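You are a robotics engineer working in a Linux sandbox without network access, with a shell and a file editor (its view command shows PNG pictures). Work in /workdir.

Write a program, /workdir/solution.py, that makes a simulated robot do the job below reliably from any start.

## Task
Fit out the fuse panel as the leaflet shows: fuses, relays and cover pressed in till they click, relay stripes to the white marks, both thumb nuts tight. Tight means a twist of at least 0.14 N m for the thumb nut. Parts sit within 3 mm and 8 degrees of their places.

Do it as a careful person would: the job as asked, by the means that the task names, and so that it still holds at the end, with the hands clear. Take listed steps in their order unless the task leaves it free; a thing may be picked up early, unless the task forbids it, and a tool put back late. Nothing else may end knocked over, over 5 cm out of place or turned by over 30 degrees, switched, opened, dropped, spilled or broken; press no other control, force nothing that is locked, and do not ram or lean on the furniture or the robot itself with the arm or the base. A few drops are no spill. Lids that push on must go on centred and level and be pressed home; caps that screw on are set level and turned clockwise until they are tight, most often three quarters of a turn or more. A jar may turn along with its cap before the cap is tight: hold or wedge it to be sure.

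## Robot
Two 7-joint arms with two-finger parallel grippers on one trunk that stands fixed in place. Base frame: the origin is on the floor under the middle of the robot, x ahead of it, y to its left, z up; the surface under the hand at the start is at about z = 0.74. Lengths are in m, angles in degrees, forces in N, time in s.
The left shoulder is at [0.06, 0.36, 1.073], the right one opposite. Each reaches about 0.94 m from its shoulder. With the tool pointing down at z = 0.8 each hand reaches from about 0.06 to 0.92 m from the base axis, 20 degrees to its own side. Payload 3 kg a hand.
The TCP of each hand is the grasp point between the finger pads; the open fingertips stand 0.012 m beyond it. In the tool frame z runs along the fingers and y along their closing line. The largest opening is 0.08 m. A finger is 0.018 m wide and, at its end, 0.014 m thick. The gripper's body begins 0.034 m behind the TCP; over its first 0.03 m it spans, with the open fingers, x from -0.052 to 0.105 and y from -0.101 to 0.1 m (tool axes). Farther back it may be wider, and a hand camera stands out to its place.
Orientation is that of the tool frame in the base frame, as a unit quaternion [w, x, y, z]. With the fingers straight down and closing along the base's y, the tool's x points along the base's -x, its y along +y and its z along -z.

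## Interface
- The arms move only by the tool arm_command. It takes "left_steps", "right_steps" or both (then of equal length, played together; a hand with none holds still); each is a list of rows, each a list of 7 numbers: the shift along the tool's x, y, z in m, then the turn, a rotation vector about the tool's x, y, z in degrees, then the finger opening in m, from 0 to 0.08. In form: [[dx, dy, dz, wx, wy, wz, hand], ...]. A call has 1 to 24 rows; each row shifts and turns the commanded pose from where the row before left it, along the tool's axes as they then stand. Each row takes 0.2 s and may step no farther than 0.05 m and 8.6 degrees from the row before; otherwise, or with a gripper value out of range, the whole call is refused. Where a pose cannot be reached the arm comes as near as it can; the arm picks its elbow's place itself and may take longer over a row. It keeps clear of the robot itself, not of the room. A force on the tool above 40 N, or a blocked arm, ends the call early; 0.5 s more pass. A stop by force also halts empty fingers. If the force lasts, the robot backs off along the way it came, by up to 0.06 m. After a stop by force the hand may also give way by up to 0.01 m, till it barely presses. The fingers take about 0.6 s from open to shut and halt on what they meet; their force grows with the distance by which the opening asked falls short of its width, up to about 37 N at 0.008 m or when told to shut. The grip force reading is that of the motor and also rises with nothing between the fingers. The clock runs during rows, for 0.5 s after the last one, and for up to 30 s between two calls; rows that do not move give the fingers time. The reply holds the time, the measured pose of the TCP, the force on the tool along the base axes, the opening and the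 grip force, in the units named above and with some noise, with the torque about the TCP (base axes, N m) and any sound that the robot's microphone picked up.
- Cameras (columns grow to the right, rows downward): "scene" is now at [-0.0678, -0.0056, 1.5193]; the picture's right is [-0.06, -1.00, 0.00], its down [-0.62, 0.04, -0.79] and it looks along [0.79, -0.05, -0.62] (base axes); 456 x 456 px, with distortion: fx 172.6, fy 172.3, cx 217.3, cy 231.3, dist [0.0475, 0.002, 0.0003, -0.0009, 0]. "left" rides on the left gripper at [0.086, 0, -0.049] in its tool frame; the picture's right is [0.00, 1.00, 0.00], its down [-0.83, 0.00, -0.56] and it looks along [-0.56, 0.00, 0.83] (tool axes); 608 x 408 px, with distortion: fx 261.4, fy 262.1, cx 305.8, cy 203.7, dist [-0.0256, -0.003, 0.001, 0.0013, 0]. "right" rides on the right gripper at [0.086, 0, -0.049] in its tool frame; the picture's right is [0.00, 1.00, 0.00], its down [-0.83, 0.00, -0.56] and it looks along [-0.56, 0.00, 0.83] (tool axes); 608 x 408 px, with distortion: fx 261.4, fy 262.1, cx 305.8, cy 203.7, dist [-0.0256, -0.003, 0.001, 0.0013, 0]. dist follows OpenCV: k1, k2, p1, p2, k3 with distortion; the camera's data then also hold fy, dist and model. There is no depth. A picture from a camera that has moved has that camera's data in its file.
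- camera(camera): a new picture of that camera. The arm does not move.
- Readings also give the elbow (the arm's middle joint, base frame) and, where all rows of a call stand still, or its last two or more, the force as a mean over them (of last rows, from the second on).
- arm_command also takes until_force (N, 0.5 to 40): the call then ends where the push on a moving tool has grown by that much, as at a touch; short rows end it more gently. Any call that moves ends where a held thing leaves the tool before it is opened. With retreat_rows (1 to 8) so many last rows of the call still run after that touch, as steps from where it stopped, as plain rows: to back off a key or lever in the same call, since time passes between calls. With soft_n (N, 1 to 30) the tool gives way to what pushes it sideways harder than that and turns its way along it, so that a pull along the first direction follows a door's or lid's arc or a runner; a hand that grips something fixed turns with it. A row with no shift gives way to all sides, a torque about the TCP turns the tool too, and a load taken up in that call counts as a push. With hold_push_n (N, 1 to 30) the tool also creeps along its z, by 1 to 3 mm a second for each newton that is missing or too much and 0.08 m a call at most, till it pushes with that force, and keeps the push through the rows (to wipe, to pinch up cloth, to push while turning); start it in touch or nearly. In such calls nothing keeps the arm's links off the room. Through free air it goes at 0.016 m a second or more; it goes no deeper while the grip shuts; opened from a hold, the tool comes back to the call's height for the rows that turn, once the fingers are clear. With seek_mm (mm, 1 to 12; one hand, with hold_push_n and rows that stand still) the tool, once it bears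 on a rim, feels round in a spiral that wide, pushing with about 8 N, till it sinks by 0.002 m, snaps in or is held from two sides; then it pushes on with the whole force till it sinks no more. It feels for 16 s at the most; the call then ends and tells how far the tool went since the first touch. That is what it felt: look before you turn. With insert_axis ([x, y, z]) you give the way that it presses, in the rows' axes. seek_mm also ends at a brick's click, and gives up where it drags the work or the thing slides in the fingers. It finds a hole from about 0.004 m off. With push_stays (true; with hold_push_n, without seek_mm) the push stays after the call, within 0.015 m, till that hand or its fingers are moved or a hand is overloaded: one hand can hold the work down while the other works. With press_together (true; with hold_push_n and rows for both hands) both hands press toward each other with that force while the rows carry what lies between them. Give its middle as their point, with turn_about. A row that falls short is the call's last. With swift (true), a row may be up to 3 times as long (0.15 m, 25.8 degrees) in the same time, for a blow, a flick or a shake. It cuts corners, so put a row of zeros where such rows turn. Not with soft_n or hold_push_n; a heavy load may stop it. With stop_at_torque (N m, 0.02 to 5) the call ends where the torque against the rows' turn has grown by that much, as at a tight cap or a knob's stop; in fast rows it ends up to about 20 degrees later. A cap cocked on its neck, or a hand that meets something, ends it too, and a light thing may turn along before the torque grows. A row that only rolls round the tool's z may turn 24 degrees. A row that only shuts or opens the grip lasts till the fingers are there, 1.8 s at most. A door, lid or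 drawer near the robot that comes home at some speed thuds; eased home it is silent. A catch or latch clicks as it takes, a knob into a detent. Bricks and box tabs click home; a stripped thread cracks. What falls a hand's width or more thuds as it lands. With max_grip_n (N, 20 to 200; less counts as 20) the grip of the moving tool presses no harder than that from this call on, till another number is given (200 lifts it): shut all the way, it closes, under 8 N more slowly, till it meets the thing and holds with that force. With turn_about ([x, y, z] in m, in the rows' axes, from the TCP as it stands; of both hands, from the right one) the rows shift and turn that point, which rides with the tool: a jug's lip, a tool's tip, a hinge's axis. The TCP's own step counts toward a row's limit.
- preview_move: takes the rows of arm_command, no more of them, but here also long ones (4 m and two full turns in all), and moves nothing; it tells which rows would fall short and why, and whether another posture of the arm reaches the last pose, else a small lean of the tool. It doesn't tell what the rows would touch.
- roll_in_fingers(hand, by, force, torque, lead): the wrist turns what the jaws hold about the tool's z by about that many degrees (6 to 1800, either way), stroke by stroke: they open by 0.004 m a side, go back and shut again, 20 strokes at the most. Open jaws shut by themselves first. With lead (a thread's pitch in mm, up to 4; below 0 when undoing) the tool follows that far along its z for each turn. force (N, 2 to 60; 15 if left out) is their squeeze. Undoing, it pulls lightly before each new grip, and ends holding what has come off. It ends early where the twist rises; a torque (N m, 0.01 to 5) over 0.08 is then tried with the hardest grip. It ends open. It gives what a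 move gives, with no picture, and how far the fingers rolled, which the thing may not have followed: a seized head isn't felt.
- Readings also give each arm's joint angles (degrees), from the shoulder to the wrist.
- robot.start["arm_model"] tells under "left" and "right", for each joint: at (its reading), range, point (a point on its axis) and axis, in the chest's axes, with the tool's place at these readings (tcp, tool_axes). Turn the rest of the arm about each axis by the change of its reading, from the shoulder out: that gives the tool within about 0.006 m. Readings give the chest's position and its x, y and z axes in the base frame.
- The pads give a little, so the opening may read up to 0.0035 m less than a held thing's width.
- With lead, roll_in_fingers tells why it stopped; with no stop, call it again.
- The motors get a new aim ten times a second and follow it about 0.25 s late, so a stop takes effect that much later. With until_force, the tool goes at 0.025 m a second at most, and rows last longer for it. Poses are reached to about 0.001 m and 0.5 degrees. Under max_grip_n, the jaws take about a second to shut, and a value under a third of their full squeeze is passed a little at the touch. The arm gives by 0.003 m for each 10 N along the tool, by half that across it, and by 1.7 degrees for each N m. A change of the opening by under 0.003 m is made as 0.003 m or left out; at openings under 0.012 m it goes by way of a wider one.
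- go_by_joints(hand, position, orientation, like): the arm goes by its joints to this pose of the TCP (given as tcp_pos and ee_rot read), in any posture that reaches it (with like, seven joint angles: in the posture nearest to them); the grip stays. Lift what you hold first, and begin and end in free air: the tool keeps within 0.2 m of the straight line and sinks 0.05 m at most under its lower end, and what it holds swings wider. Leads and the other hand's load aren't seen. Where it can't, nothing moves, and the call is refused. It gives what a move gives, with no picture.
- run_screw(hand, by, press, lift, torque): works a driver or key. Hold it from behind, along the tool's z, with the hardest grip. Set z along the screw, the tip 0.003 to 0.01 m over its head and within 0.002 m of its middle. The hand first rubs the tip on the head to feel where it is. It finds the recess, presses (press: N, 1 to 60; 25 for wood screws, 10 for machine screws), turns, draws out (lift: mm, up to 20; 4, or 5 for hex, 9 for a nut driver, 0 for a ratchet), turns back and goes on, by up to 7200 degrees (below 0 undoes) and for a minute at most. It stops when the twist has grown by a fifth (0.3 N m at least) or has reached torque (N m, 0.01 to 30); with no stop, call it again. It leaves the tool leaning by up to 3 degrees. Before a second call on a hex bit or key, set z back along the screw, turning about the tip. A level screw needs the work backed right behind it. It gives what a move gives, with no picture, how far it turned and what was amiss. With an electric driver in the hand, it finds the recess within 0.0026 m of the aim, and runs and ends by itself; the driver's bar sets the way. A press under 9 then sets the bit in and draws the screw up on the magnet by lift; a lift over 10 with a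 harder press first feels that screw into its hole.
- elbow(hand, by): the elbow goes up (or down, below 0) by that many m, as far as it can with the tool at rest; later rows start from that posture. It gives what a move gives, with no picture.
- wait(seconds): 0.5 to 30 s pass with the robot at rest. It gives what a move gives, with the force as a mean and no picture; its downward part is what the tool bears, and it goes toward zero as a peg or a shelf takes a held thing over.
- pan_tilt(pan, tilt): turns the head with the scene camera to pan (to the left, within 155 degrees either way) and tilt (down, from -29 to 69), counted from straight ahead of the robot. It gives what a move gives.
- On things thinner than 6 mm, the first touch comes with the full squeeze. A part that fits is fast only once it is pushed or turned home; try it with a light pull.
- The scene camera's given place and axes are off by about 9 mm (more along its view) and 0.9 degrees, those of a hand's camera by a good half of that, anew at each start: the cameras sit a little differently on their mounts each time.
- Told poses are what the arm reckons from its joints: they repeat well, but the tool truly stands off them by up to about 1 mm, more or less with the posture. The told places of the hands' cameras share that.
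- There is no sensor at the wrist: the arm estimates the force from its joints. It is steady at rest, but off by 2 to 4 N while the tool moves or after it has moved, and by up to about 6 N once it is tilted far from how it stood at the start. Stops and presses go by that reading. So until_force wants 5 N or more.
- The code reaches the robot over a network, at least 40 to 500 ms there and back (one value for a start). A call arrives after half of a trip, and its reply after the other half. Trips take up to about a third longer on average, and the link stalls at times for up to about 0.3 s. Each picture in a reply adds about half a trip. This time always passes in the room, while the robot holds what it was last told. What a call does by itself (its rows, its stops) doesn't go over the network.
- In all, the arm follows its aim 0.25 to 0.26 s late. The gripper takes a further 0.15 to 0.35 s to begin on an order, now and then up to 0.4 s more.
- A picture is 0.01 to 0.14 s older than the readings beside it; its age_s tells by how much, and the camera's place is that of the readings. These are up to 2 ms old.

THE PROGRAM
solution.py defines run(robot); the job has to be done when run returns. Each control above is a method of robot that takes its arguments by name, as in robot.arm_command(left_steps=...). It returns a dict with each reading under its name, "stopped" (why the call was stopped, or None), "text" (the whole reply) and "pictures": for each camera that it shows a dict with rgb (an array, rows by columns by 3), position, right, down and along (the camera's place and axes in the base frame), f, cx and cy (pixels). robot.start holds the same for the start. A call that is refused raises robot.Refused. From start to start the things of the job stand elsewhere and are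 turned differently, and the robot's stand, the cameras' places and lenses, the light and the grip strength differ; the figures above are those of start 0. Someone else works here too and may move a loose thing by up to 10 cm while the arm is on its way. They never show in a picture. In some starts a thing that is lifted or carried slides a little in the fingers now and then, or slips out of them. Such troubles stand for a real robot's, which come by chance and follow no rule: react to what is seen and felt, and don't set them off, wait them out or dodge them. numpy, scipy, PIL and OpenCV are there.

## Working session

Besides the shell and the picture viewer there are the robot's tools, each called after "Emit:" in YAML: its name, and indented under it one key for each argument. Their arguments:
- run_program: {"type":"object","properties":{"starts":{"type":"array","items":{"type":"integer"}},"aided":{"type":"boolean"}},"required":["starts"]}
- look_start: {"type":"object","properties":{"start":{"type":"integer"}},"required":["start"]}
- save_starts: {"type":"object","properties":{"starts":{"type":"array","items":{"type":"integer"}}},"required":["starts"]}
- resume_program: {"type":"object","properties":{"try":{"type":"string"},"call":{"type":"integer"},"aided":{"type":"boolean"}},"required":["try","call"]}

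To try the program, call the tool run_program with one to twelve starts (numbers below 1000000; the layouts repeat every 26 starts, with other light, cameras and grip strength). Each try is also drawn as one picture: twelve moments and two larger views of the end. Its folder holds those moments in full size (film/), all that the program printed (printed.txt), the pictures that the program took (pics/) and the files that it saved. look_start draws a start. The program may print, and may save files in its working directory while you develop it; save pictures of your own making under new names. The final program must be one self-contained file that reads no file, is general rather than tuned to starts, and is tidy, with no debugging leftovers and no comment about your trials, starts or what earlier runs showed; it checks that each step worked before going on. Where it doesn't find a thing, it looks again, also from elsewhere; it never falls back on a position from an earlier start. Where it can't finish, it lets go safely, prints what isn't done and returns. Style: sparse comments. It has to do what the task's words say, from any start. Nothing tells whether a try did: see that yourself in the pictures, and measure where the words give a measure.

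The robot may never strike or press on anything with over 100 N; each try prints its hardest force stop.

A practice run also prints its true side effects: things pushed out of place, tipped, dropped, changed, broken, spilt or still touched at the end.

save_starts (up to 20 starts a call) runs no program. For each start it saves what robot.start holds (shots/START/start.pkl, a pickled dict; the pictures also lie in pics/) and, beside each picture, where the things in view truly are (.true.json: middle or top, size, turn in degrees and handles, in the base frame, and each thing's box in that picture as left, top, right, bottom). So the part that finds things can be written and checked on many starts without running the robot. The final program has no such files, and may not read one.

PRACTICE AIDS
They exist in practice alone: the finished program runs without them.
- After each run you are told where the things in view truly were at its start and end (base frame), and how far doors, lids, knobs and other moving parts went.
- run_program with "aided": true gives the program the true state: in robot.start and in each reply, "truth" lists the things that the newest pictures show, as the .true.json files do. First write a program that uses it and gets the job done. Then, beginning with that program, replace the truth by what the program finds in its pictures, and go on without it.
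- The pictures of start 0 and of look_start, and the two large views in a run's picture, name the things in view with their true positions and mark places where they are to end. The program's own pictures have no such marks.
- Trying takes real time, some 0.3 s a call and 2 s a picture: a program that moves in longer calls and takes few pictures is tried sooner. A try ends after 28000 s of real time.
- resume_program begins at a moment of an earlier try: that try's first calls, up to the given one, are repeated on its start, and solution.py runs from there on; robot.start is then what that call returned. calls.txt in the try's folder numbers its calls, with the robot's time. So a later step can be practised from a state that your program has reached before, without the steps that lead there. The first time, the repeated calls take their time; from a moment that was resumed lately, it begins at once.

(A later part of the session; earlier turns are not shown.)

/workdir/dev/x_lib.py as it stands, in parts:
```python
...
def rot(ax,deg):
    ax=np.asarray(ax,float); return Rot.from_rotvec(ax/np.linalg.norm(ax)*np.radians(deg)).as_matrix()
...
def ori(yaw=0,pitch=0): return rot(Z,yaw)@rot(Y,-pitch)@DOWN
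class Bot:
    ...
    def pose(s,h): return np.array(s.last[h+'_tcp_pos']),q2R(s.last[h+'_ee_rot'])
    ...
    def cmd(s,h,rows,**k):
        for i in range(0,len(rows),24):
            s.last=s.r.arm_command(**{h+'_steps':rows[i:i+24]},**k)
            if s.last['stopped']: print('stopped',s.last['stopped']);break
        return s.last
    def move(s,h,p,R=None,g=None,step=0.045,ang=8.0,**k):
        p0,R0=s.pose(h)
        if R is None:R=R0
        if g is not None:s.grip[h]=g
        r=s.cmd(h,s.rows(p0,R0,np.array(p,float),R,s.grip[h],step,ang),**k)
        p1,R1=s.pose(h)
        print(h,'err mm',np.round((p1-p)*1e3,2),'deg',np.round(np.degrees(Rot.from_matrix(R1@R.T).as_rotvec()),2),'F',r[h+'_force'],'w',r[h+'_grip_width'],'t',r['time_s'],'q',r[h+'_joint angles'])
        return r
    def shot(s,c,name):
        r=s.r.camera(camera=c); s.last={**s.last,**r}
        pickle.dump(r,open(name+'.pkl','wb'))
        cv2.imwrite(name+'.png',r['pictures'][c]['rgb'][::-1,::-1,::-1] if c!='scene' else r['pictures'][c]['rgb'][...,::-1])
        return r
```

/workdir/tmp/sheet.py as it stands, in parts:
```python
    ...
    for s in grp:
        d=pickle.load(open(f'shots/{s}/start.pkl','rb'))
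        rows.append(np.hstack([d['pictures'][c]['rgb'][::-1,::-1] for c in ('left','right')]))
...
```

View /workdir/tmp/m.png

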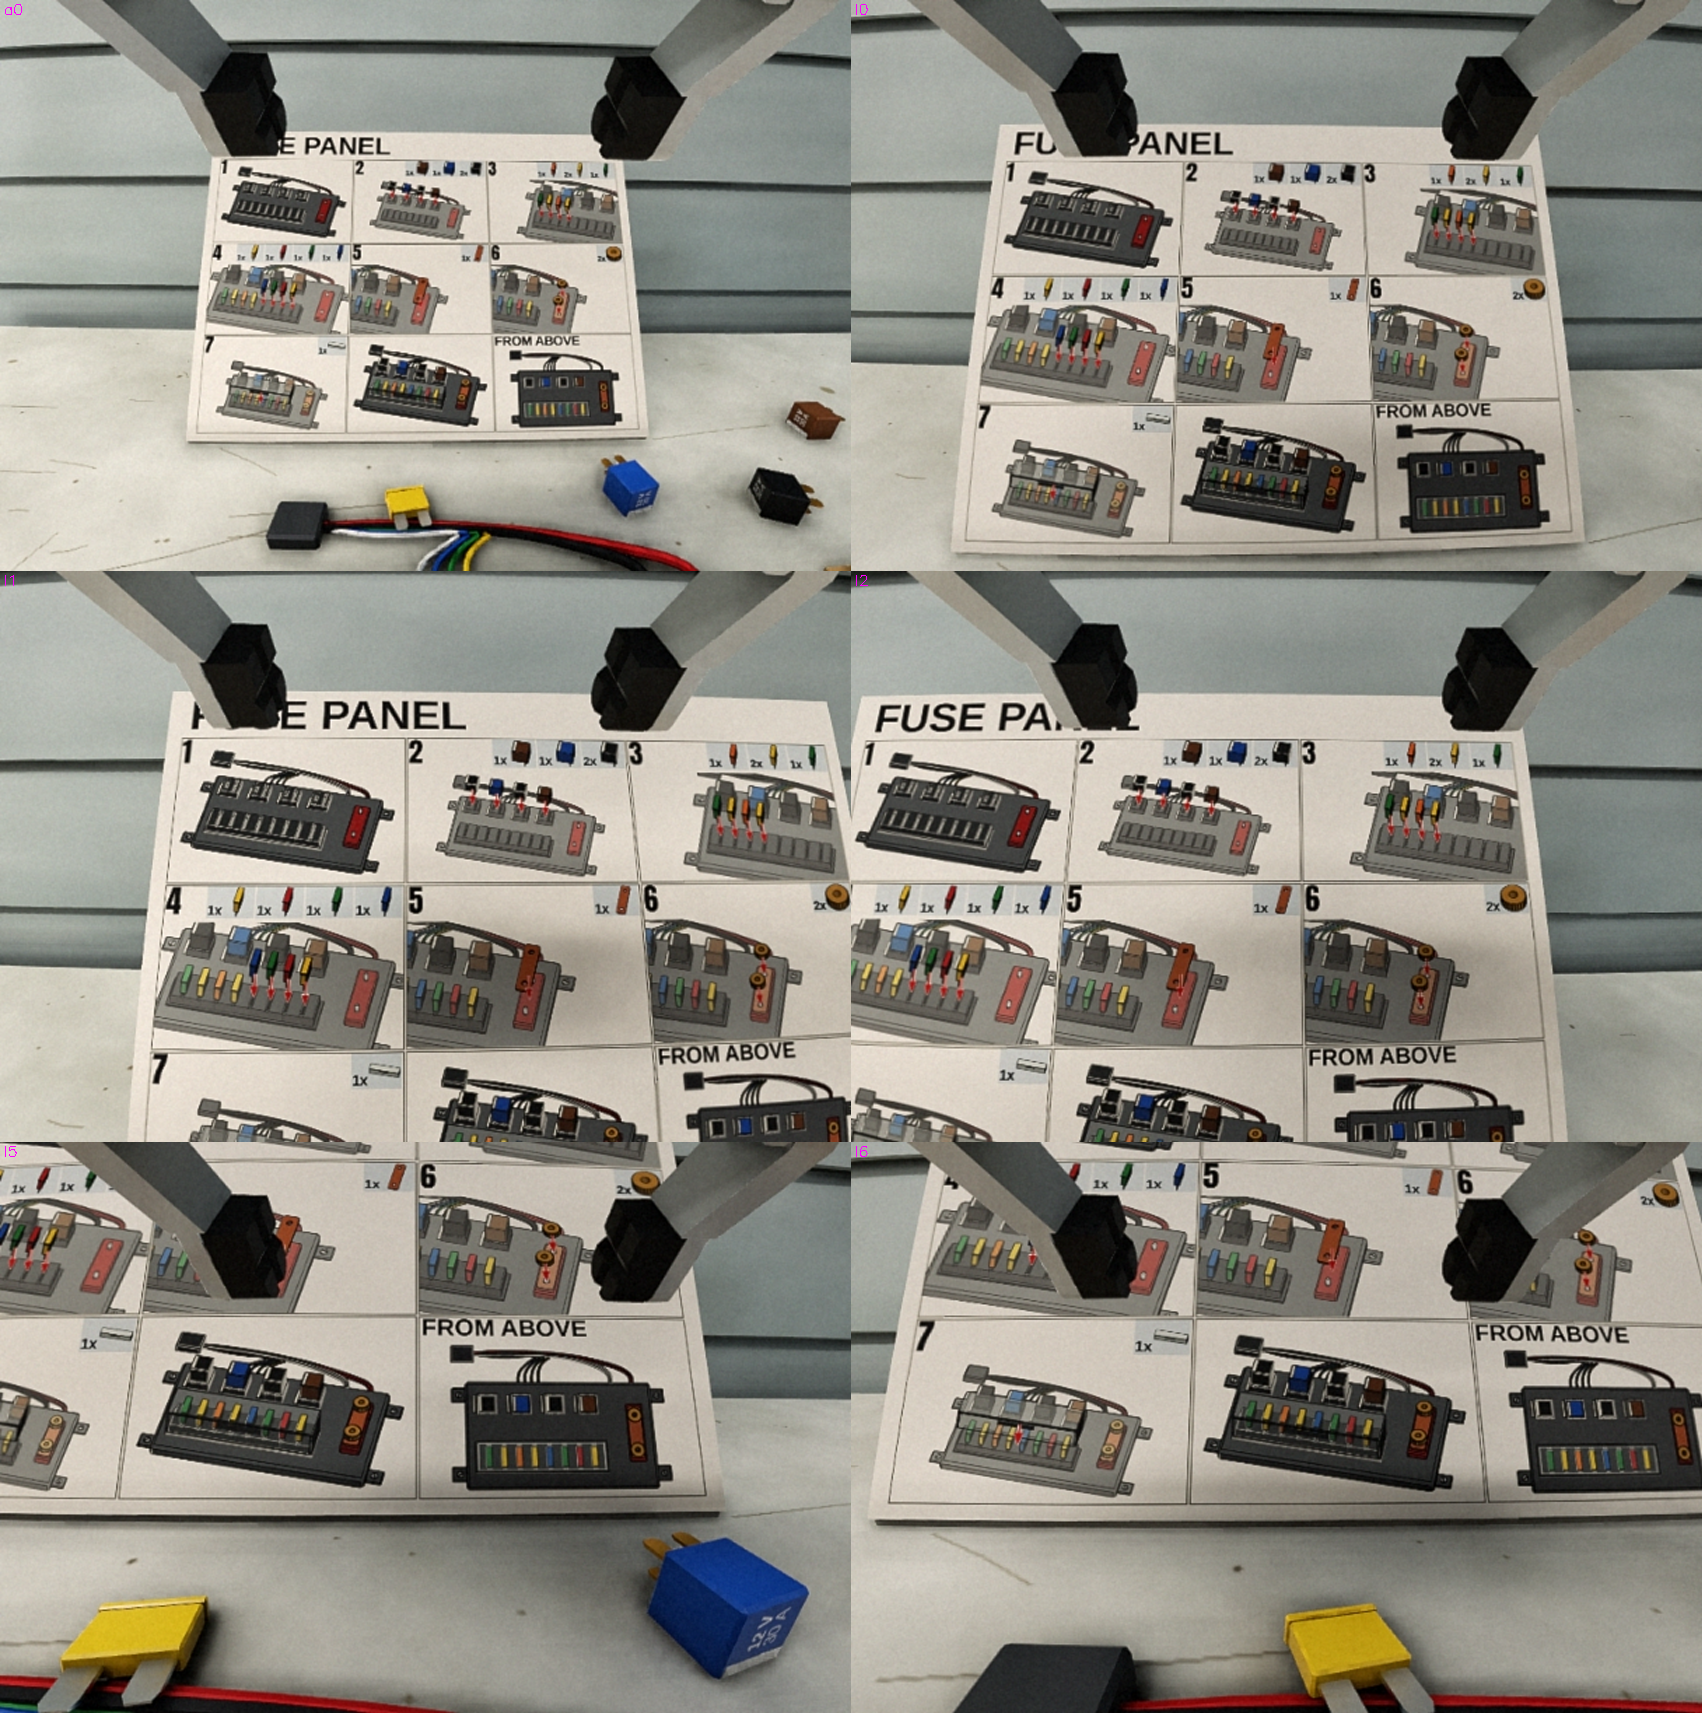

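View /workdir/tmp/m2.png

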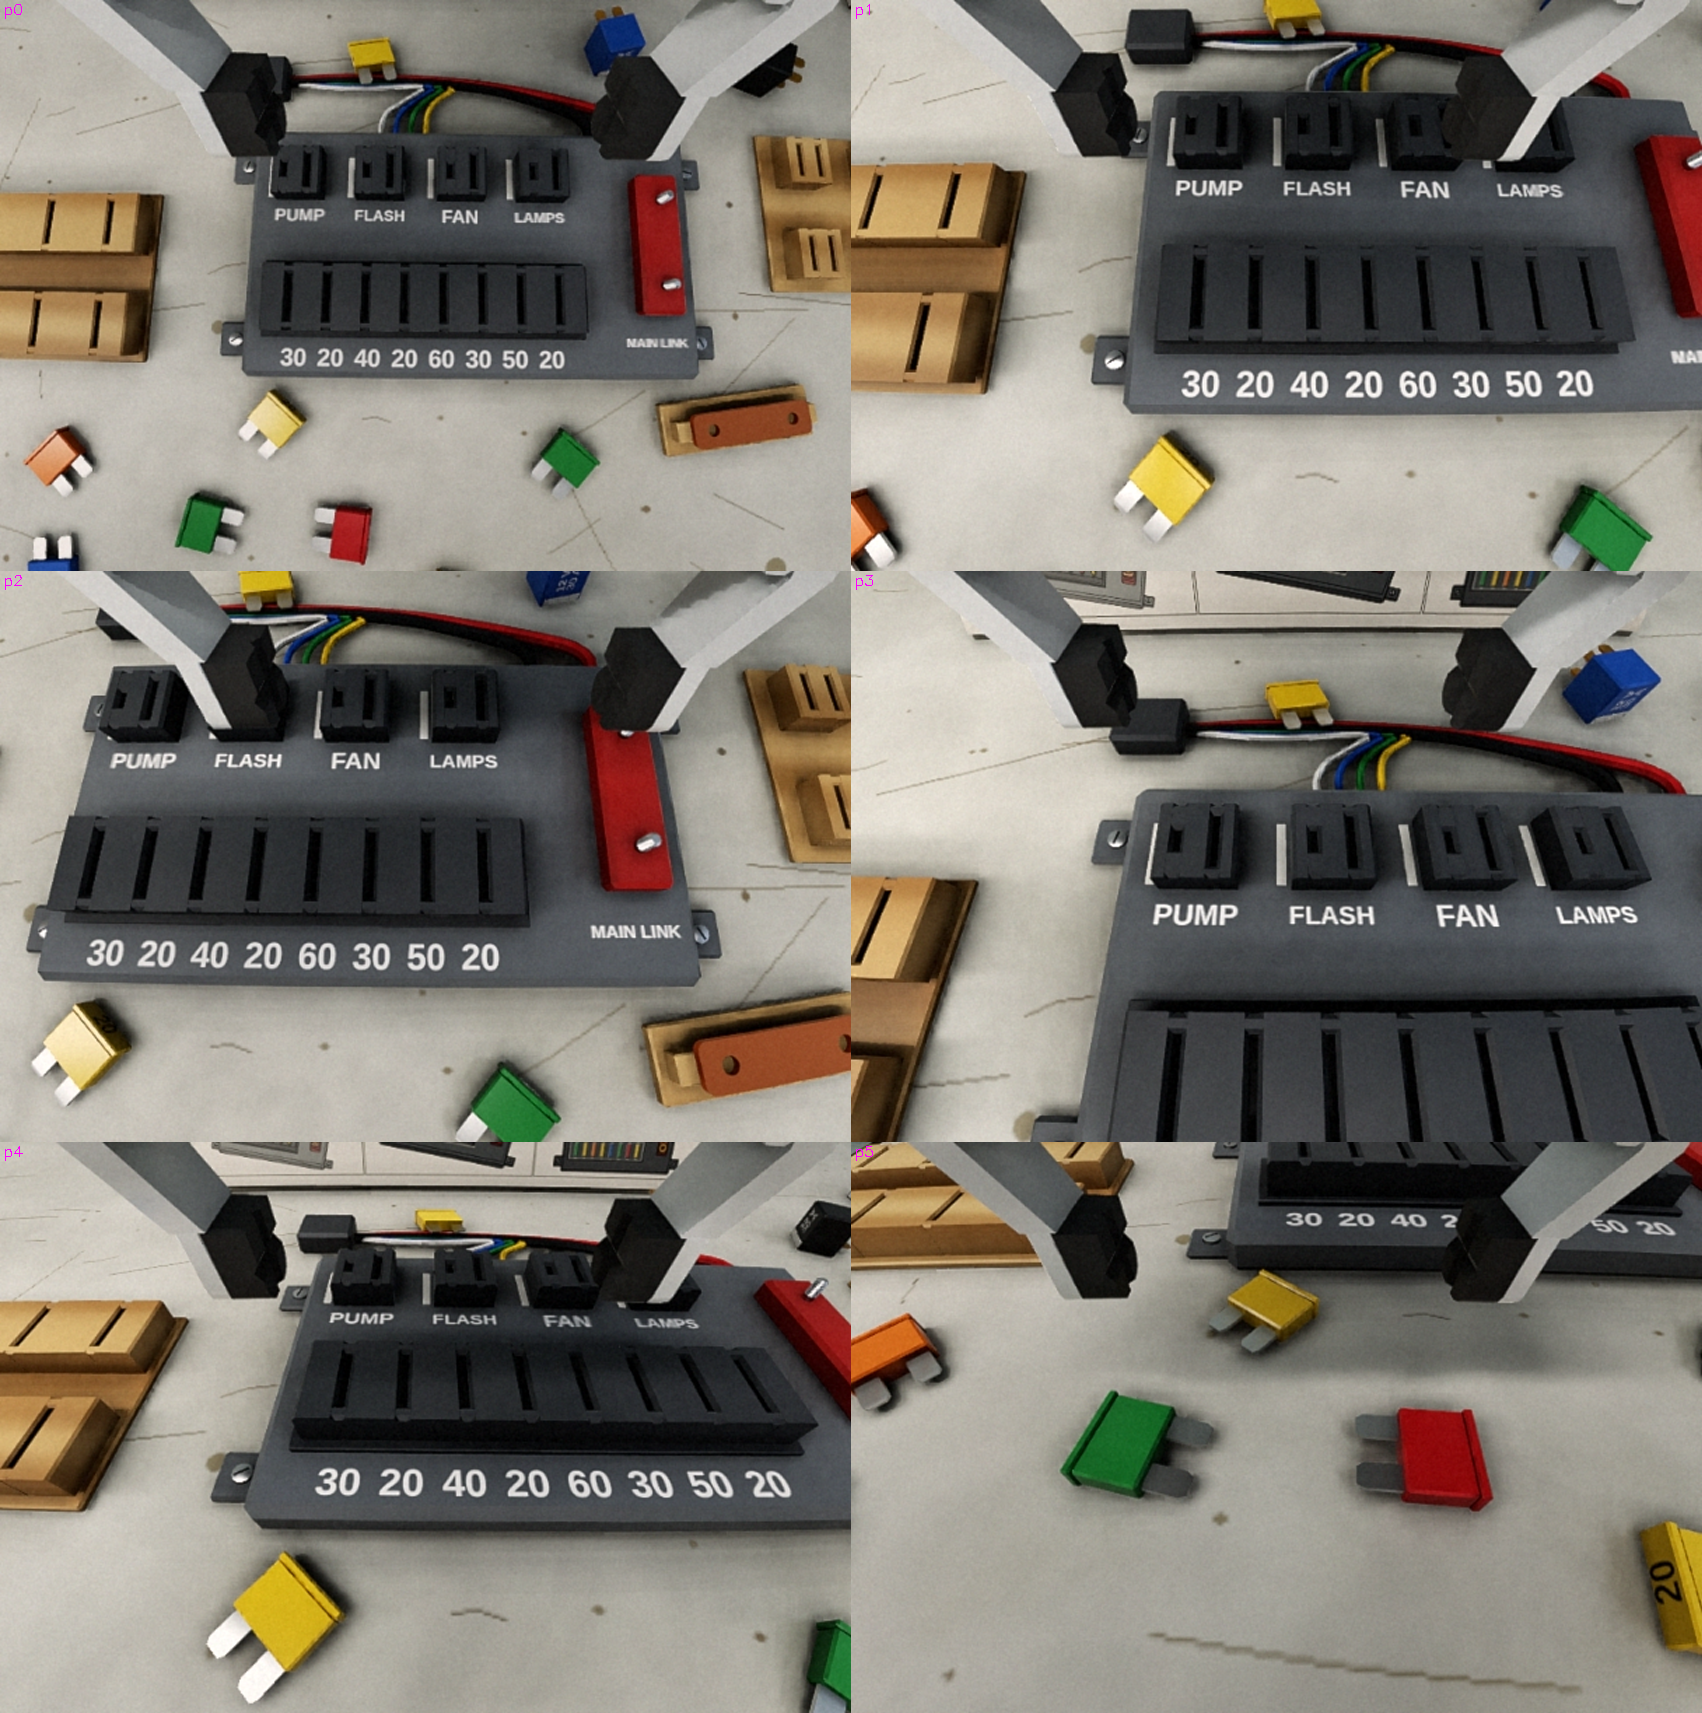

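```bash
cd /workdir; cat > dev/ortho0.py <<'E'
import pickle,sys,numpy as np,cv2,json
def proj(p,P):
    Rc=np.array([p['right'],p['down'],p['along']]); q=(P-p['position'])@Rc.T
    z=q[...,2]; x=q[...,0]/z;y=q[...,1]/z; k1,k2,p1,p2,k3=p['dist'];r2=x*x+y*y
    f=1+k1*r2+k2*r2*r2
    u=(x*f+2*p1*x*y+p2*(r2+2*x*x))*p['f']+p['cx']; v=(y*f+p1*(r2+2*y*y)+2*p2*x*y)*p['fy']+p['cy']
    bad=(z<0.01)|(r2>3)
    u[bad]=-9;return u,v,z
res=0.002
xs=np.arange(1.0,0.34,-res);ys=np.arange(0.62,-0.62,-res)
P=np.stack(np.broadcast_arrays(xs[:,None],ys[None,:],0.752),-1)
ims=[]
for s in range(28):
    d=pickle.load(open(f'shots/{s}/start.pkl','rb'))
    out=np.zeros(P.shape[:2]+(3,),np.uint8);best=np.full(P.shape[:2],9.)
    for c in('scene','left','right'):
        p=d['pictures'][c];u,v,z=proj(p,P);h,w=p['rgb'].shape[:2]
        ok=(u>0)&(u<w-1)&(v>0)&(v<h-1)
        if c!='scene': ok&=~((v>285)&(np.abs(np.abs(u-p['cx'])-170)<85))
        dd=np.linalg.norm(P-p['position'],axis=-1)+(c=='scene')*2
        m=ok&(dd<best);best[m]=dd[m]
        out[m]=cv2.remap(p['rgb'],u.astype('f4'),v.astype('f4'),cv2.INTER_LINEAR)[m]
    out=out[...,::-1].copy()
    for y in(0.36,-0.36): cv2.circle(out,(int((0.62-y)/res),int((1.0-0.06)/res)),int(0.8/res),(255,0,255),1)
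    cv2.putText(out,str(s),(5,25),0,0.9,(0,0,255),2);ims.append(out)
for k in range(2):
    g=ims[k*15:k*15+15]
    while len(g)<15:g.append(g[0]*0)
    cv2.imwrite(f'tmp/o{k}.png',np.vstack([np.hstack(g[i:i+3]) for i in range(0,15,3)]))
E
python3 dev/ortho0.py
```

```text
(no output)
```

View /workdir/tmp/o0.png

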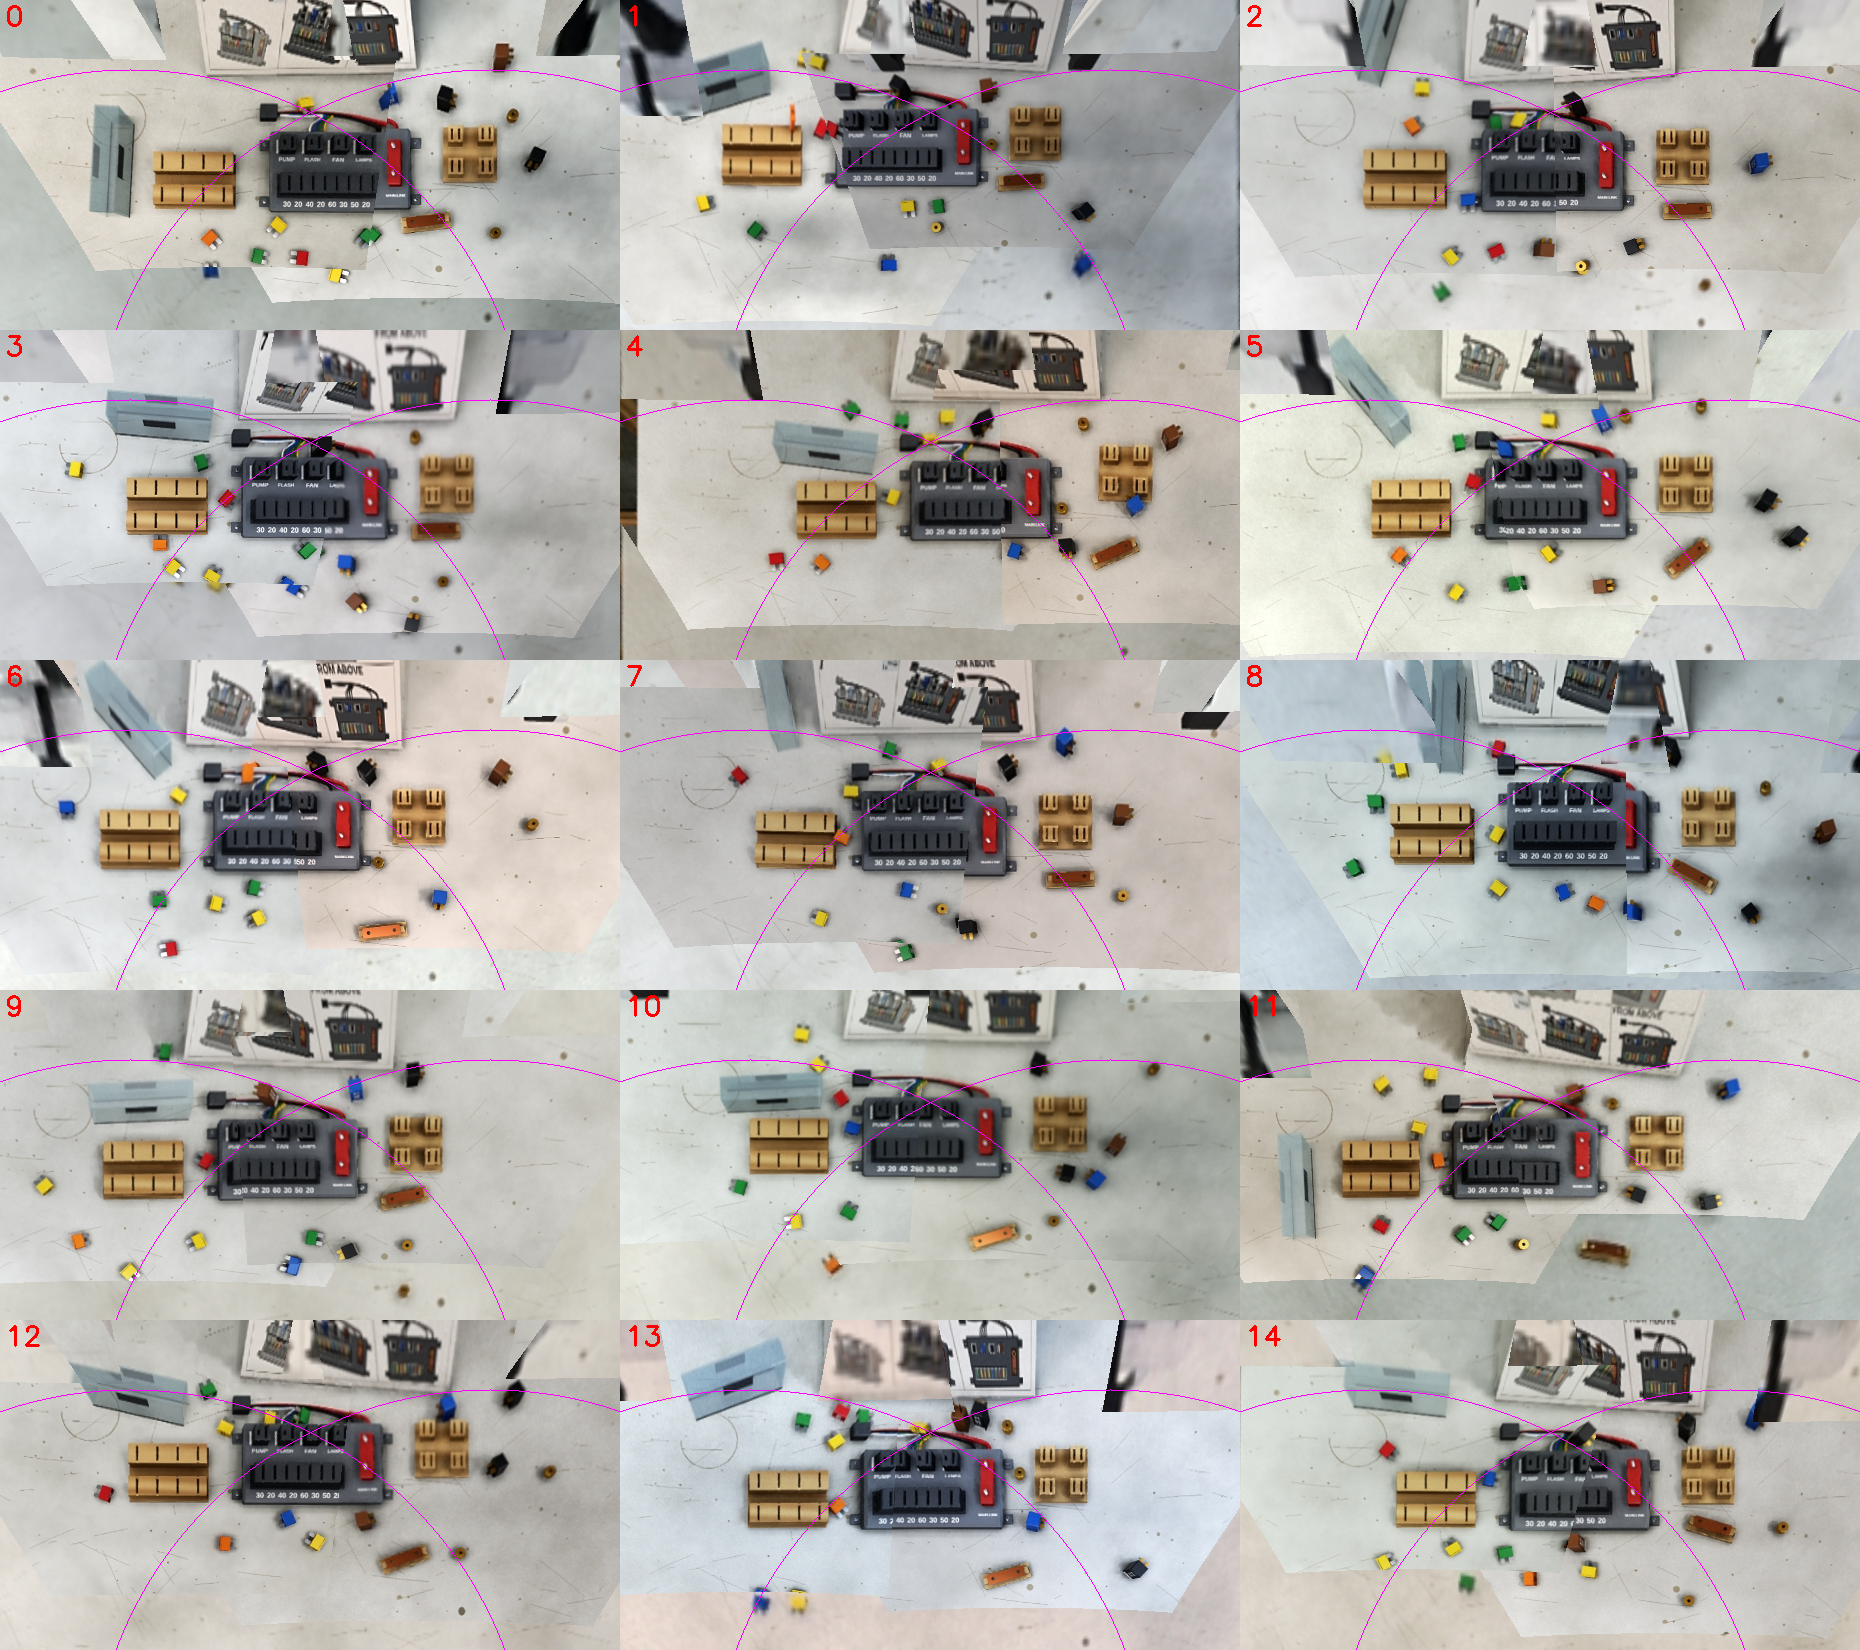

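View /workdir/tmp/o1.png

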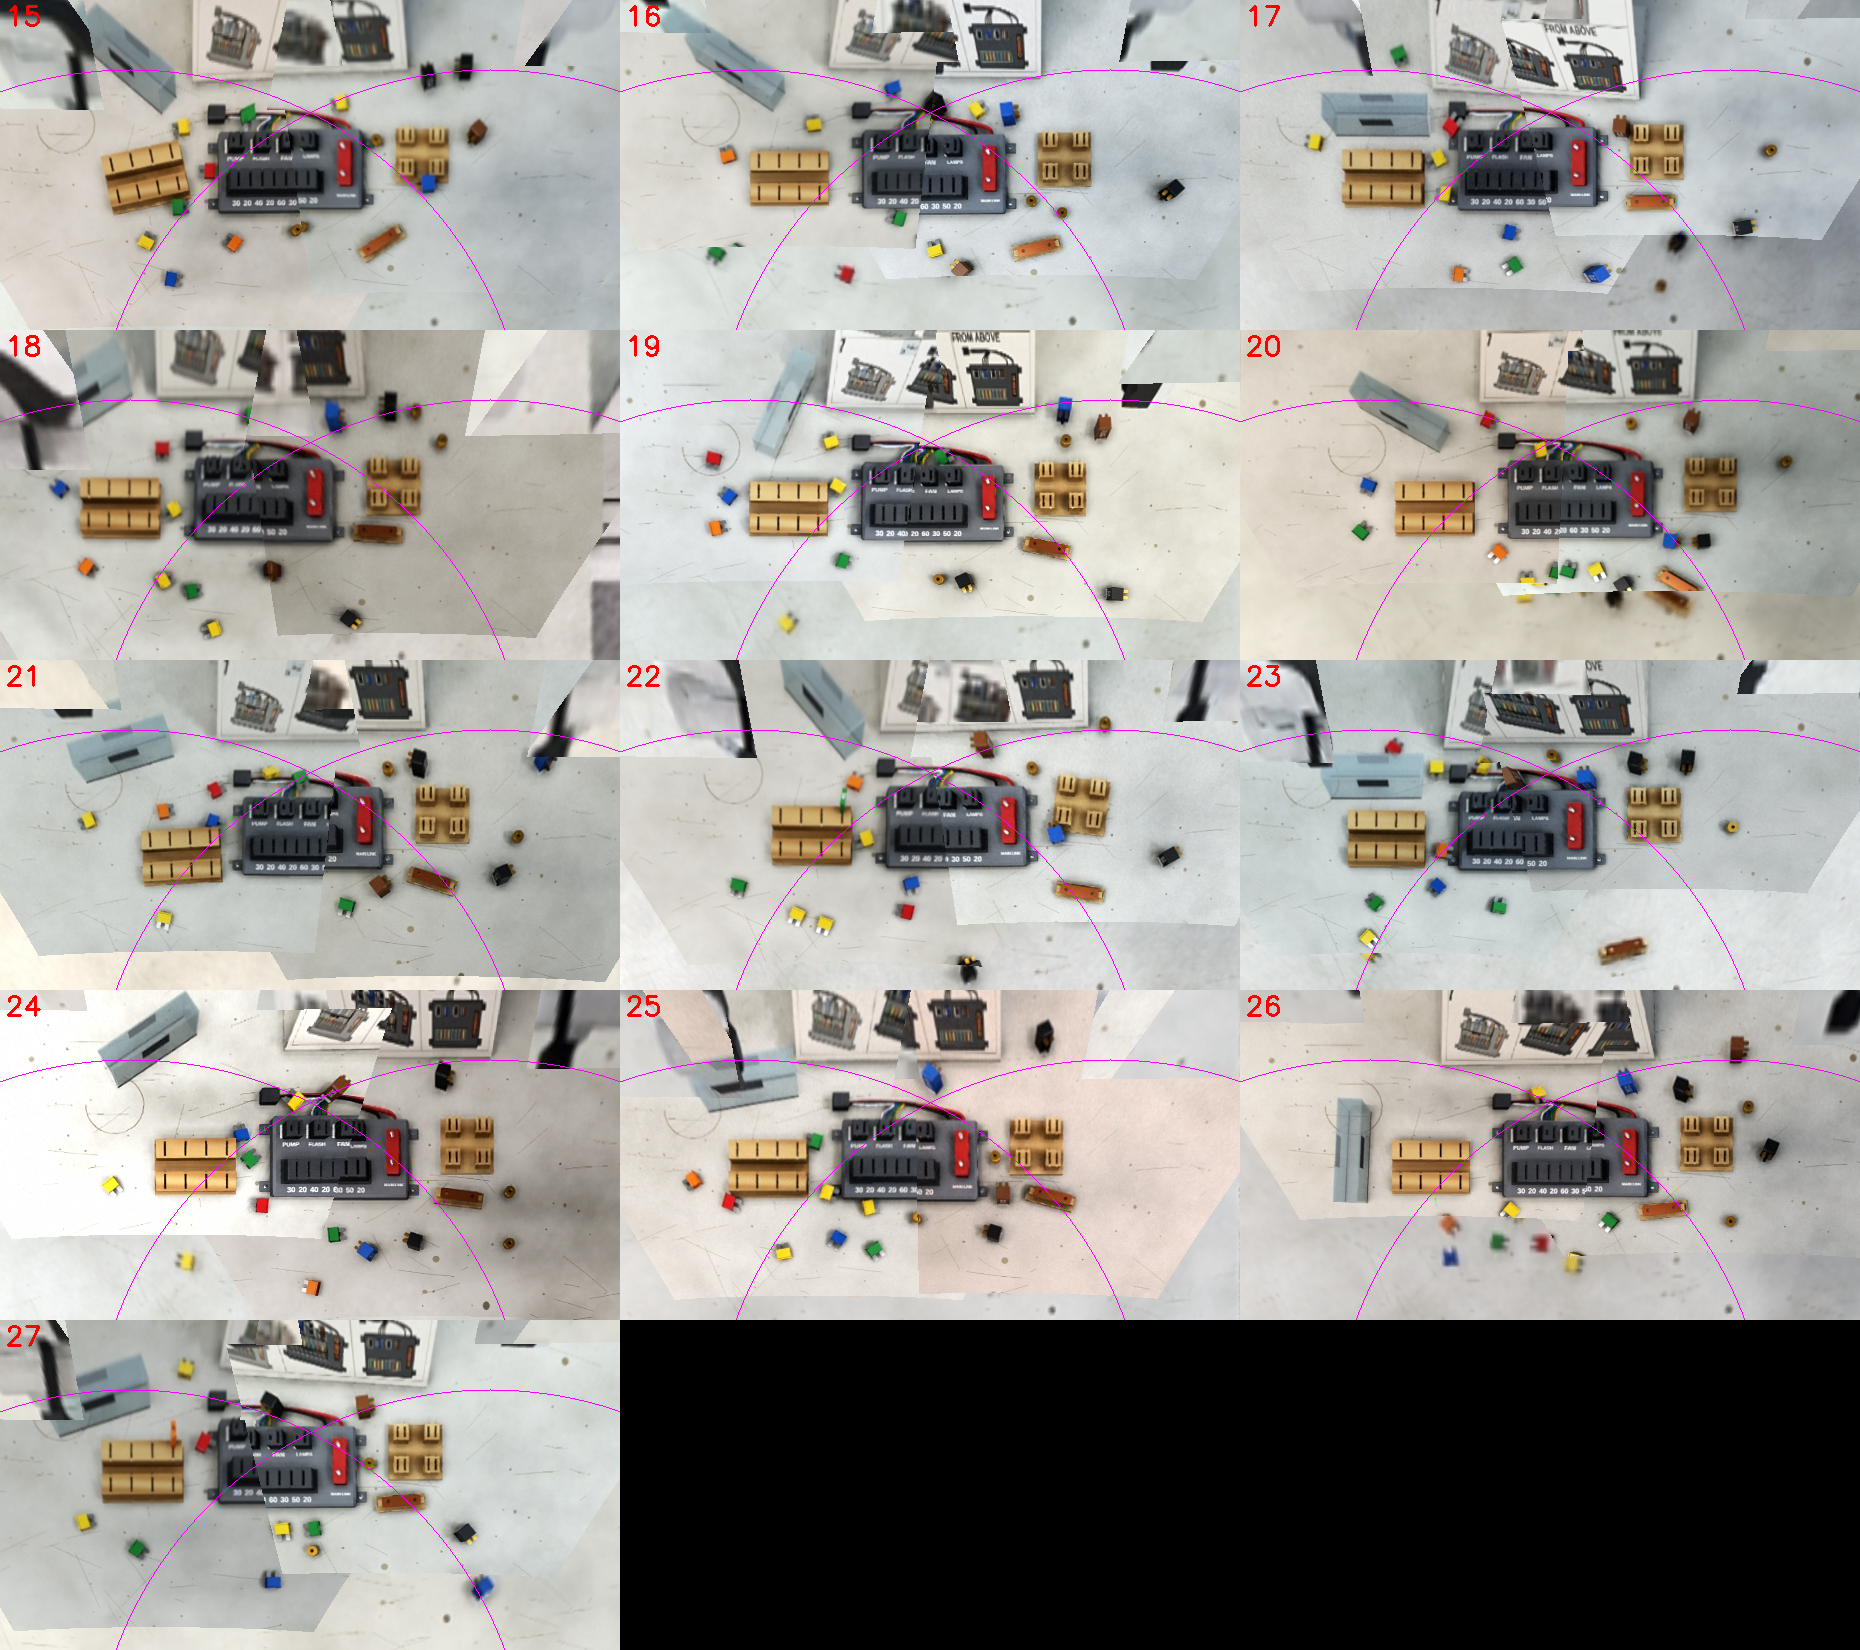

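```bash
cd /workdir; cat > dev/truth.py <<'E'
import json
def truth(s):
    th={}
    for c in ('scene','left','right'):
        for t in json.load(open(f'/workdir/shots/{s}/pics/000_{c}.true.json'))['things']:
            th[(t['name'],tuple(t['centre']))]=t
    return [th[k] for k in sorted(th)]
if __name__=='__main__':
  import numpy as np
  for s in range(26):
    T=truth(s);print('--',s,len(T),end=' ')
    for t in T:
        c=t['centre'];r=min(np.hypot(c[0]-.06,c[1]-y) for y in(.36,-.36))
        nom={'fuse':(88,.744),'relay':(90,.753),'nut':(0,.746),'link':(0,.755),'cover':(0,.76)}[t['name'].split()[1]]
        if t['tilt']!=nom[0] or abs(c[2]-nom[1])>1e-4 or r>0.82: print(f"| {t['name']} {c} y{t['yaw']:.0f} t{t['tilt']} r{r:.2f}",end=' ')
    print()
E
python3 dev/truth.py
cat > dev/x2.py <<'E'
def run(robot):
    b=Bot(robot); t0=time.time()
    b.move('right',[0.5,-0.3,1.0])
    b.move('left',[0.5,0.2,0.9])
    print('small moves')
    def step(h,row,n=1,**k):
        p0,R0=b.pose(h); r=b.cmd(h,[row]*n,**k); p1,R1=b.pose(h)
        print(row,n,'moved',np.round(R0.T@(p1-p0)*1e3,2),'at',p1,r[h+'_ee_rot'],'F',r[h+'_force'],'t',r['time_s'])
    for i in range(3): step('left',[0,0,0,0,0,0,.08])
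    for d in (0.0005,0.0005,0.0005,-0.0005,-0.0005,-0.0005,0.001,0.001,-0.001,-0.001,0.003,0,-0.003,0,0.02,0,0,-0.02,0,0):
        step('left',[0,d,0,0,0,0,.08])
    for d in (0.001,0.001,-0.001,-0.001,0.02,0,-0.02,0): step('left',[d,0,0,0,0,0,.08])
    for d in (0.001,0.001,-0.001,-0.001,0.02,0,-0.02,0): step('left',[0,0,d,0,0,0,.08])
    print('real',time.time()-t0); t0=time.time()
    for g in (0.08,0.05,0.03,0.009,0.0):
        b.grip['left']=g; step('left',[0,0,0,0,0,0,g],3); print(b.last['left_grip_width'],b.last['left_grip_force']); b.shot('left',f'g{int(g*1e3):02d}')
    print('real',time.time()-t0); t0=time.time()
    # view the left hand from the right camera
    b.move('left',[0.52,0.05,0.92],ori(0,0),g=0.03)
    Rb=rot(X,56)@ori(90,0)
    b.move('right',[0.52,-0.15,0.92],Rb)
    b.shot('right','h0')
    for i,y in enumerate((45,90,135,180)):
        b.move('left',[0.52,0.05,0.92],ori(y,0)); b.shot('right',f'h{i+1}')
    b.move('left',[0.52,0.05,0.92],ori(90,0))
    b.move('left',[0.52,0.05,0.92],ori(-90+360-360,0) if 0 else ori(0,0))
    b.shot('scene','s0')
    print('real',time.time()-t0)
E
cat dev/x_lib.py dev/x2.py > solution.py
```

```text
-- 0 16 | yellow fuse [0.795, 0.011, 0.749] y-16 t100 r0.81 
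-- 1 16 | black relay [0.82, 0.064, 0.761] y-40 t91 r0.82 | orange fuse [0.743, 0.276, 0.763] y94 t0 r0.69 | red fuse [0.75, 0.209, 0.746] y166 t88 r0.71 | yellow fuse [0.903, 0.247, 0.744] y-16 t88 r0.85 
-- 2 16 | black relay [0.785, -0.049, 0.759] y-8 t103 r0.79 | blue fuse [0.599, 0.161, 0.747] y99 t89 r0.57 | fuse cover [0.932, 0.332, 0.76] y163 t0 r0.87 | yellow fuse [0.759, 0.058, 0.748] y68 t104 r0.76 
-- 3 16 | orange fuse [0.573, 0.299, 0.745] y180 t90 r0.52 
-- 4 16 | blue relay [0.648, -0.411, 0.756] y-149 t100 r0.59 | green fuse [0.836, 0.05, 0.744] y-6 t88 r0.84 | green fuse [0.856, 0.156, 0.744] y36 t88 r0.82 | yellow fuse [0.794, -0.002, 0.748] y1 t66 r0.82 | yellow fuse [0.83, -0.042, 0.744] y-180 t88 r0.83 
-- 5 16 | blue fuse [0.762, 0.105, 0.75] y97 t110 r0.75 | red fuse [0.693, 0.161, 0.745] y156 t77 r0.66 | yellow fuse [0.832, 0.014, 0.744] y-4 t88 r0.85 
-- 6 16 | black relay [0.786, -0.011, 0.759] y-25 t112 r0.81 | orange fuse [0.778, 0.123, 0.75] y176 t85 r0.76 
-- 7 16 | fuse cover [0.93, 0.301, 0.76] y-169 t0 r0.87 | orange fuse [0.656, 0.173, 0.746] y-78 t84 r0.62 | yellow fuse [0.788, -0.024, 0.75] y-5 t101 r0.80 
-- 8 16 | fuse cover [0.87, 0.197, 0.76] y-2 t0 r0.83 
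-- 9 16 | brown relay [0.783, 0.087, 0.761] y-5 t90 r0.77 | green fuse [0.885, 0.295, 0.744] y79 t88 r0.83 
-- 10 16 | yellow fuse [0.93, 0.259, 0.744] y-10 t88 r0.88 
-- 11 16 
-- 12 16 | green fuse [0.81, 0.016, 0.749] y-101 t107 r0.83 | green fuse [0.87, 0.207, 0.744] y23 t88 r0.82 
-- 13 16 | brown relay [0.802, -0.06, 0.758] y81 t180 r0.80 | yellow fuse [0.794, 0.024, 0.748] y-5 t66 r0.81 
-- 14 16 | black relay [0.765, -0.052, 0.757] y175 t82 r0.77 
-- 15 16 | blue relay [0.629, -0.223, 0.755] y-180 t89 r0.59 | green fuse [0.596, 0.261, 0.746] y-163 t88 r0.55 | green fuse [0.773, 0.123, 0.748] y-177 t68 r0.75 
-- 16 16 | black relay [0.795, -0.006, 0.758] y-24 t109 r0.82 
-- 17 16 | green fuse [0.894, 0.304, 0.744] y-157 t88 r0.84 | red fuse [0.753, 0.196, 0.75] y-44 t112 r0.71 | yellow fuse [0.616, 0.216, 0.745] y80 t74 r0.57 
-- 18 16 | blue relay [0.821, -0.053, 0.753] y-94 t90 r0.82 
-- 19 16 | green fuse [0.762, -0.02, 0.748] y-160 t92 r0.78 | yellow fuse [0.688, 0.187, 0.745] y-31 t90 r0.65 
-- 20 16 | yellow fuse [0.765, 0.012, 0.748] y102 t103 r0.79 
-- 21 16 | blue fuse [0.691, 0.191, 0.747] y4 t92 r0.65 | green fuse [0.776, 0.017, 0.752] y-116 t89 r0.79 | yellow fuse [0.799, 0.082, 0.747] y7 t71 r0.79 
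-- 22 16 | blue relay [0.646, -0.255, 0.756] y-167 t100 r0.60 | fuse cover [0.893, 0.214, 0.76] y41 t0 r0.85 | green fuse [0.694, 0.174, 0.763] y81 t0 r0.66 
-- 23 16 | brown relay [0.759, 0.064, 0.757] y-161 t90 r0.76 | orange fuse [0.623, 0.213, 0.745] y80 t90 r0.58 | thumb nut [0.81, -0.015, 0.746] y171 t0 r0.83 | yellow fuse [0.799, 0.138, 0.748] y9 t80 r0.77 
-- 24 16 | blue fuse [0.713, 0.144, 0.746] y-56 t87 r0.69 | brown relay [0.788, -0.033, 0.76] y-5 t90 r0.80 | fuse cover [0.88, 0.324, 0.76] y-57 t0 r0.82 | yellow fuse [0.774, 0.042, 0.749] y-180 t98 r0.78 
-- 25 16 | black relay [0.901, -0.23, 0.753] y-152 t90 r0.85 | blue relay [0.826, -0.009, 0.753] y-37 t90 r0.84 | green fuse [0.705, 0.243, 0.745] y-105 t90 r0.66 | red fuse [0.575, 0.411, 0.746] y172 t88 r0.52 | yellow fuse [0.594, 0.21, 0.747] y90 t97 r0.55 
```

Emit:
run_program:
  starts: [0]
  aided: true

```text
start 0: the program ran to its end; ended at 72 s after 65 calls; force stops 0; side effects: none; picture: runs/005_start0/film.png
truly, at the start (base frame, m): copper link middle [0.556, -0.226, 0.755], turned 7.0 degrees; green fuse middle [0.492, 0.102, 0.744], turned -103.0 degrees; yellow fuse middle [0.795, 0.011, 0.749], turned -16.0 degrees; orange fuse middle [0.525, 0.2, 0.744], turned -134.0 degrees; yellow fuse middle [0.45, -0.047, 0.744], turned -106.0 degrees; blue fuse middle [0.464, 0.201, 0.744], turned 6.0 degrees; green fuse middle [0.53, -0.112, 0.744], turned 139.0 degrees; red fuse middle [0.491, 0.023, 0.744], turned 84.0 degrees; yellow fuse middle [0.552, 0.069, 0.744], turned 139.0 degrees; black relay middle [0.796, -0.27, 0.753], turned -111.0 degrees; blue relay middle [0.814, -0.154, 0.753], turned 15.0 degrees; black relay middle [0.674, -0.44, 0.753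], turned 157.0 degrees; brown relay middle [0.879, -0.38, 0.753], turned -90.0 degrees; thumb nut middle [0.533, -0.365, 0.746], turned -87.0 degrees; thumb nut middle [0.768, -0.4, 0.746], turned 92.0 degrees; fuse cover middle [0.668, 0.388, 0.76], turned -3.0 degrees
truly, at the end (base frame, m): copper link middle [0.556, -0.226, 0.755], turned 7.0 degrees; green fuse middle [0.492, 0.102, 0.744], turned -103.0 degrees; yellow fuse middle [0.795, 0.011, 0.749], turned -16.0 degrees; orange fuse middle [0.525, 0.2, 0.744], turned -134.0 degrees; yellow fuse middle [0.45, -0.047, 0.744], turned -106.0 degrees; blue fuse middle [0.464, 0.201, 0.744], turned 6.0 degrees; red fuse middle [0.491, 0.023, 0.744], turned 84.0 degrees; yellow fuse middle [0.552, 0.069, 0.744], turned 139.0 degrees; black relay middle [0.796, -0.27, 0.753], turned -111.0 degrees; blue relay middle [0.814, -0.154, 0.753], turned 15.0 degrees; black relay middle [0.674, -0.44, 0.753], turned 157.0 degrees; fuse cover middle [0.668, 0.388, 0.76], turned -3.0 degrees; link rest middle [0.556, -0.226, 0.747], turned -83.0 degrees; fuse holder middle [0.645, 0.235, 0.749], turned -90.0 degrees; fuse leaflet middle [0.961, 0.005, 0.873], turned -89.0 degrees
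.1] at [0.4998 0.1998 0.8993] [0.0, 0.001, 1.0, 0.0] F [2.5, -0.6, 1.2] t 35.8
[0, 0, -0.001, 0, 0, 0, 0.08] 1 moved [ 0.1 -0.  -0.8] at [0.4997 0.1998 0.9001] [0.0, 0.001, 1.0, 0.0] F [2.5, -0.5, 1.0] t 36.7
[0, 0, 0.02, 0, 0, 0, 0.08] 1 moved [-0.4 -0.3 19.5] at [0.5001 0.1995 0.8806] [0.0, 0.001, 1.0, 0.0] F [-0.3, -0.3, 0.2] t 37.7
[0, 0, 0, 0, 0, 0, 0.08] 1 moved [0.1 0.1 0.6] at [0.5    0.1996 0.88  ] [0.0, 0.001, 1.0, 0.0] F [-0.2, 0.0, -0.1] t 38.6
[0, 0, -0.02, 0, 0, 0, 0.08] 1 moved [  0.2  -0.  -20.3] at [0.4998 0.1996 0.9003] [0.0, 0.001, 1.0, 0.0] F [0.5, 0.0, 0.7] t 39.6
[0, 0, 0, 0, 0, 0, 0.08] 1 moved [-0.1 -0.1  0. ] at [0.4999 0.1995 0.9003] [0.0, 0.001, 1.0, 0.0] F [0.3, -0.1, 0.8] t 40.6
real 25.384544610977173
[0, 0, 0, 0, 0, 0, 0.08] 3 moved [0. 0. 0.] at [0.4999 0.1995 0.9003] [0.0, 0.001, 1.0, 0.0] F [0.4, -0.2, 0.8] t 41.9
0.0799 0.0
[0, 0, 0, 0, 0, 0, 0.05] 3 moved [0. 0. 0.] at [0.4999 0.1995 0.9003] [0.0, 0.001, 1.0, 0.0] F [0.4, 0.0, 0.8] t 44.1
0.0502 0.1
[0, 0, 0, 0, 0, 0, 0.03] 3 moved [0. 0. 0.] at [0.4999 0.1995 0.9003] [0.0, 0.001, 1.0, 0.0] F [0.2, -0.1, 0.8] t 46.3
0.03 0.0
[0, 0, 0, 0, 0, 0, 0.009] 3 moved [0. 0. 0.] at [0.4999 0.1995 0.9003] [0.0, 0.001, 1.0, 0.0] F [0.4, -0.3, 0.8] t 48.7
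0.0099 0.1
[0, 0, 0, 0, 0, 0, 0.0] 3 moved [0. 0. 0.] at [0.4999 0.1995 0.9003] [0.0, 0.001, 1.0, 0.0] F [0.4, -0.2, 0.8] t 50.7
0.0 28.5
real 8.990378141403198
left err mm [-0.6 -0.5 -0.9] deg [0.23 0.11 0.  ] F [1.1, -0.4, -0.5] w 0.03 t 52.6 q [25.2, 13.4, 8.9, 125.6, -3.4, 41.3, 36.4]
right err mm [ 0.2 -0.6  0.5] deg [ 0.25 -0.    0.18] F [2.3, -0.4, -0.3] w 0.0799 t 56.1 q [23.7, 9.9, -13.5, 137.6, 79.3, 58.6, -140.9]
left err mm [0.3 0.7 1.2] deg [0.   0.   0.39] F [2.0, -1.0, 1.2] w 0.03 t 58.5 q [30.0, 13.0, 3.9, 125.7, -1.4, 41.3, 80.3]
left err mm [ 0.   0.  -0.7] deg [-0.08  0.08  0.08] F [0.6, 0.0, 0.0] w 0.03 t 61.0 q [54.4, 14.1, -20.6, 125.6, 7.7, 41.4, 118.7]
left err mm [ 0.  -0.2  0.5] deg [ 0.11 -0.04 -4.29] F [-0.4, 0.0, 1.4] w 0.03 t 64.1 q [106.1, 98.7, -100.8, 119.1, 92.5, 103.5, 118.8]
left err mm [0.1 0.3 0.4] deg [  0.12  -0.   -49.29] F [-0.3, 0.1, 1.6] w 0.03 t 65.5 q [106.1, 98.7, -100.8, 119.2, 92.4, 103.5, 118.8]
left err mm [-0.3  0.9 -0.2] deg [ 0.16 -0.   -0.16] F [1.6, -0.7, 1.0] w 0.03 t 67.8 q [108.4, 79.0, -92.0, 119.5, 79.4, 86.3, 78.8]
left err mm [ 0.4 -0.4 -0.4] deg [ 0.   -0.11  0.  ] F [0.3, -1.2, 1.4] w 0.03 t 71.0 q [108.4, 73.4, -89.6, 119.5, 75.7, 81.5, -10.0]
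real 16.434909105300903
```

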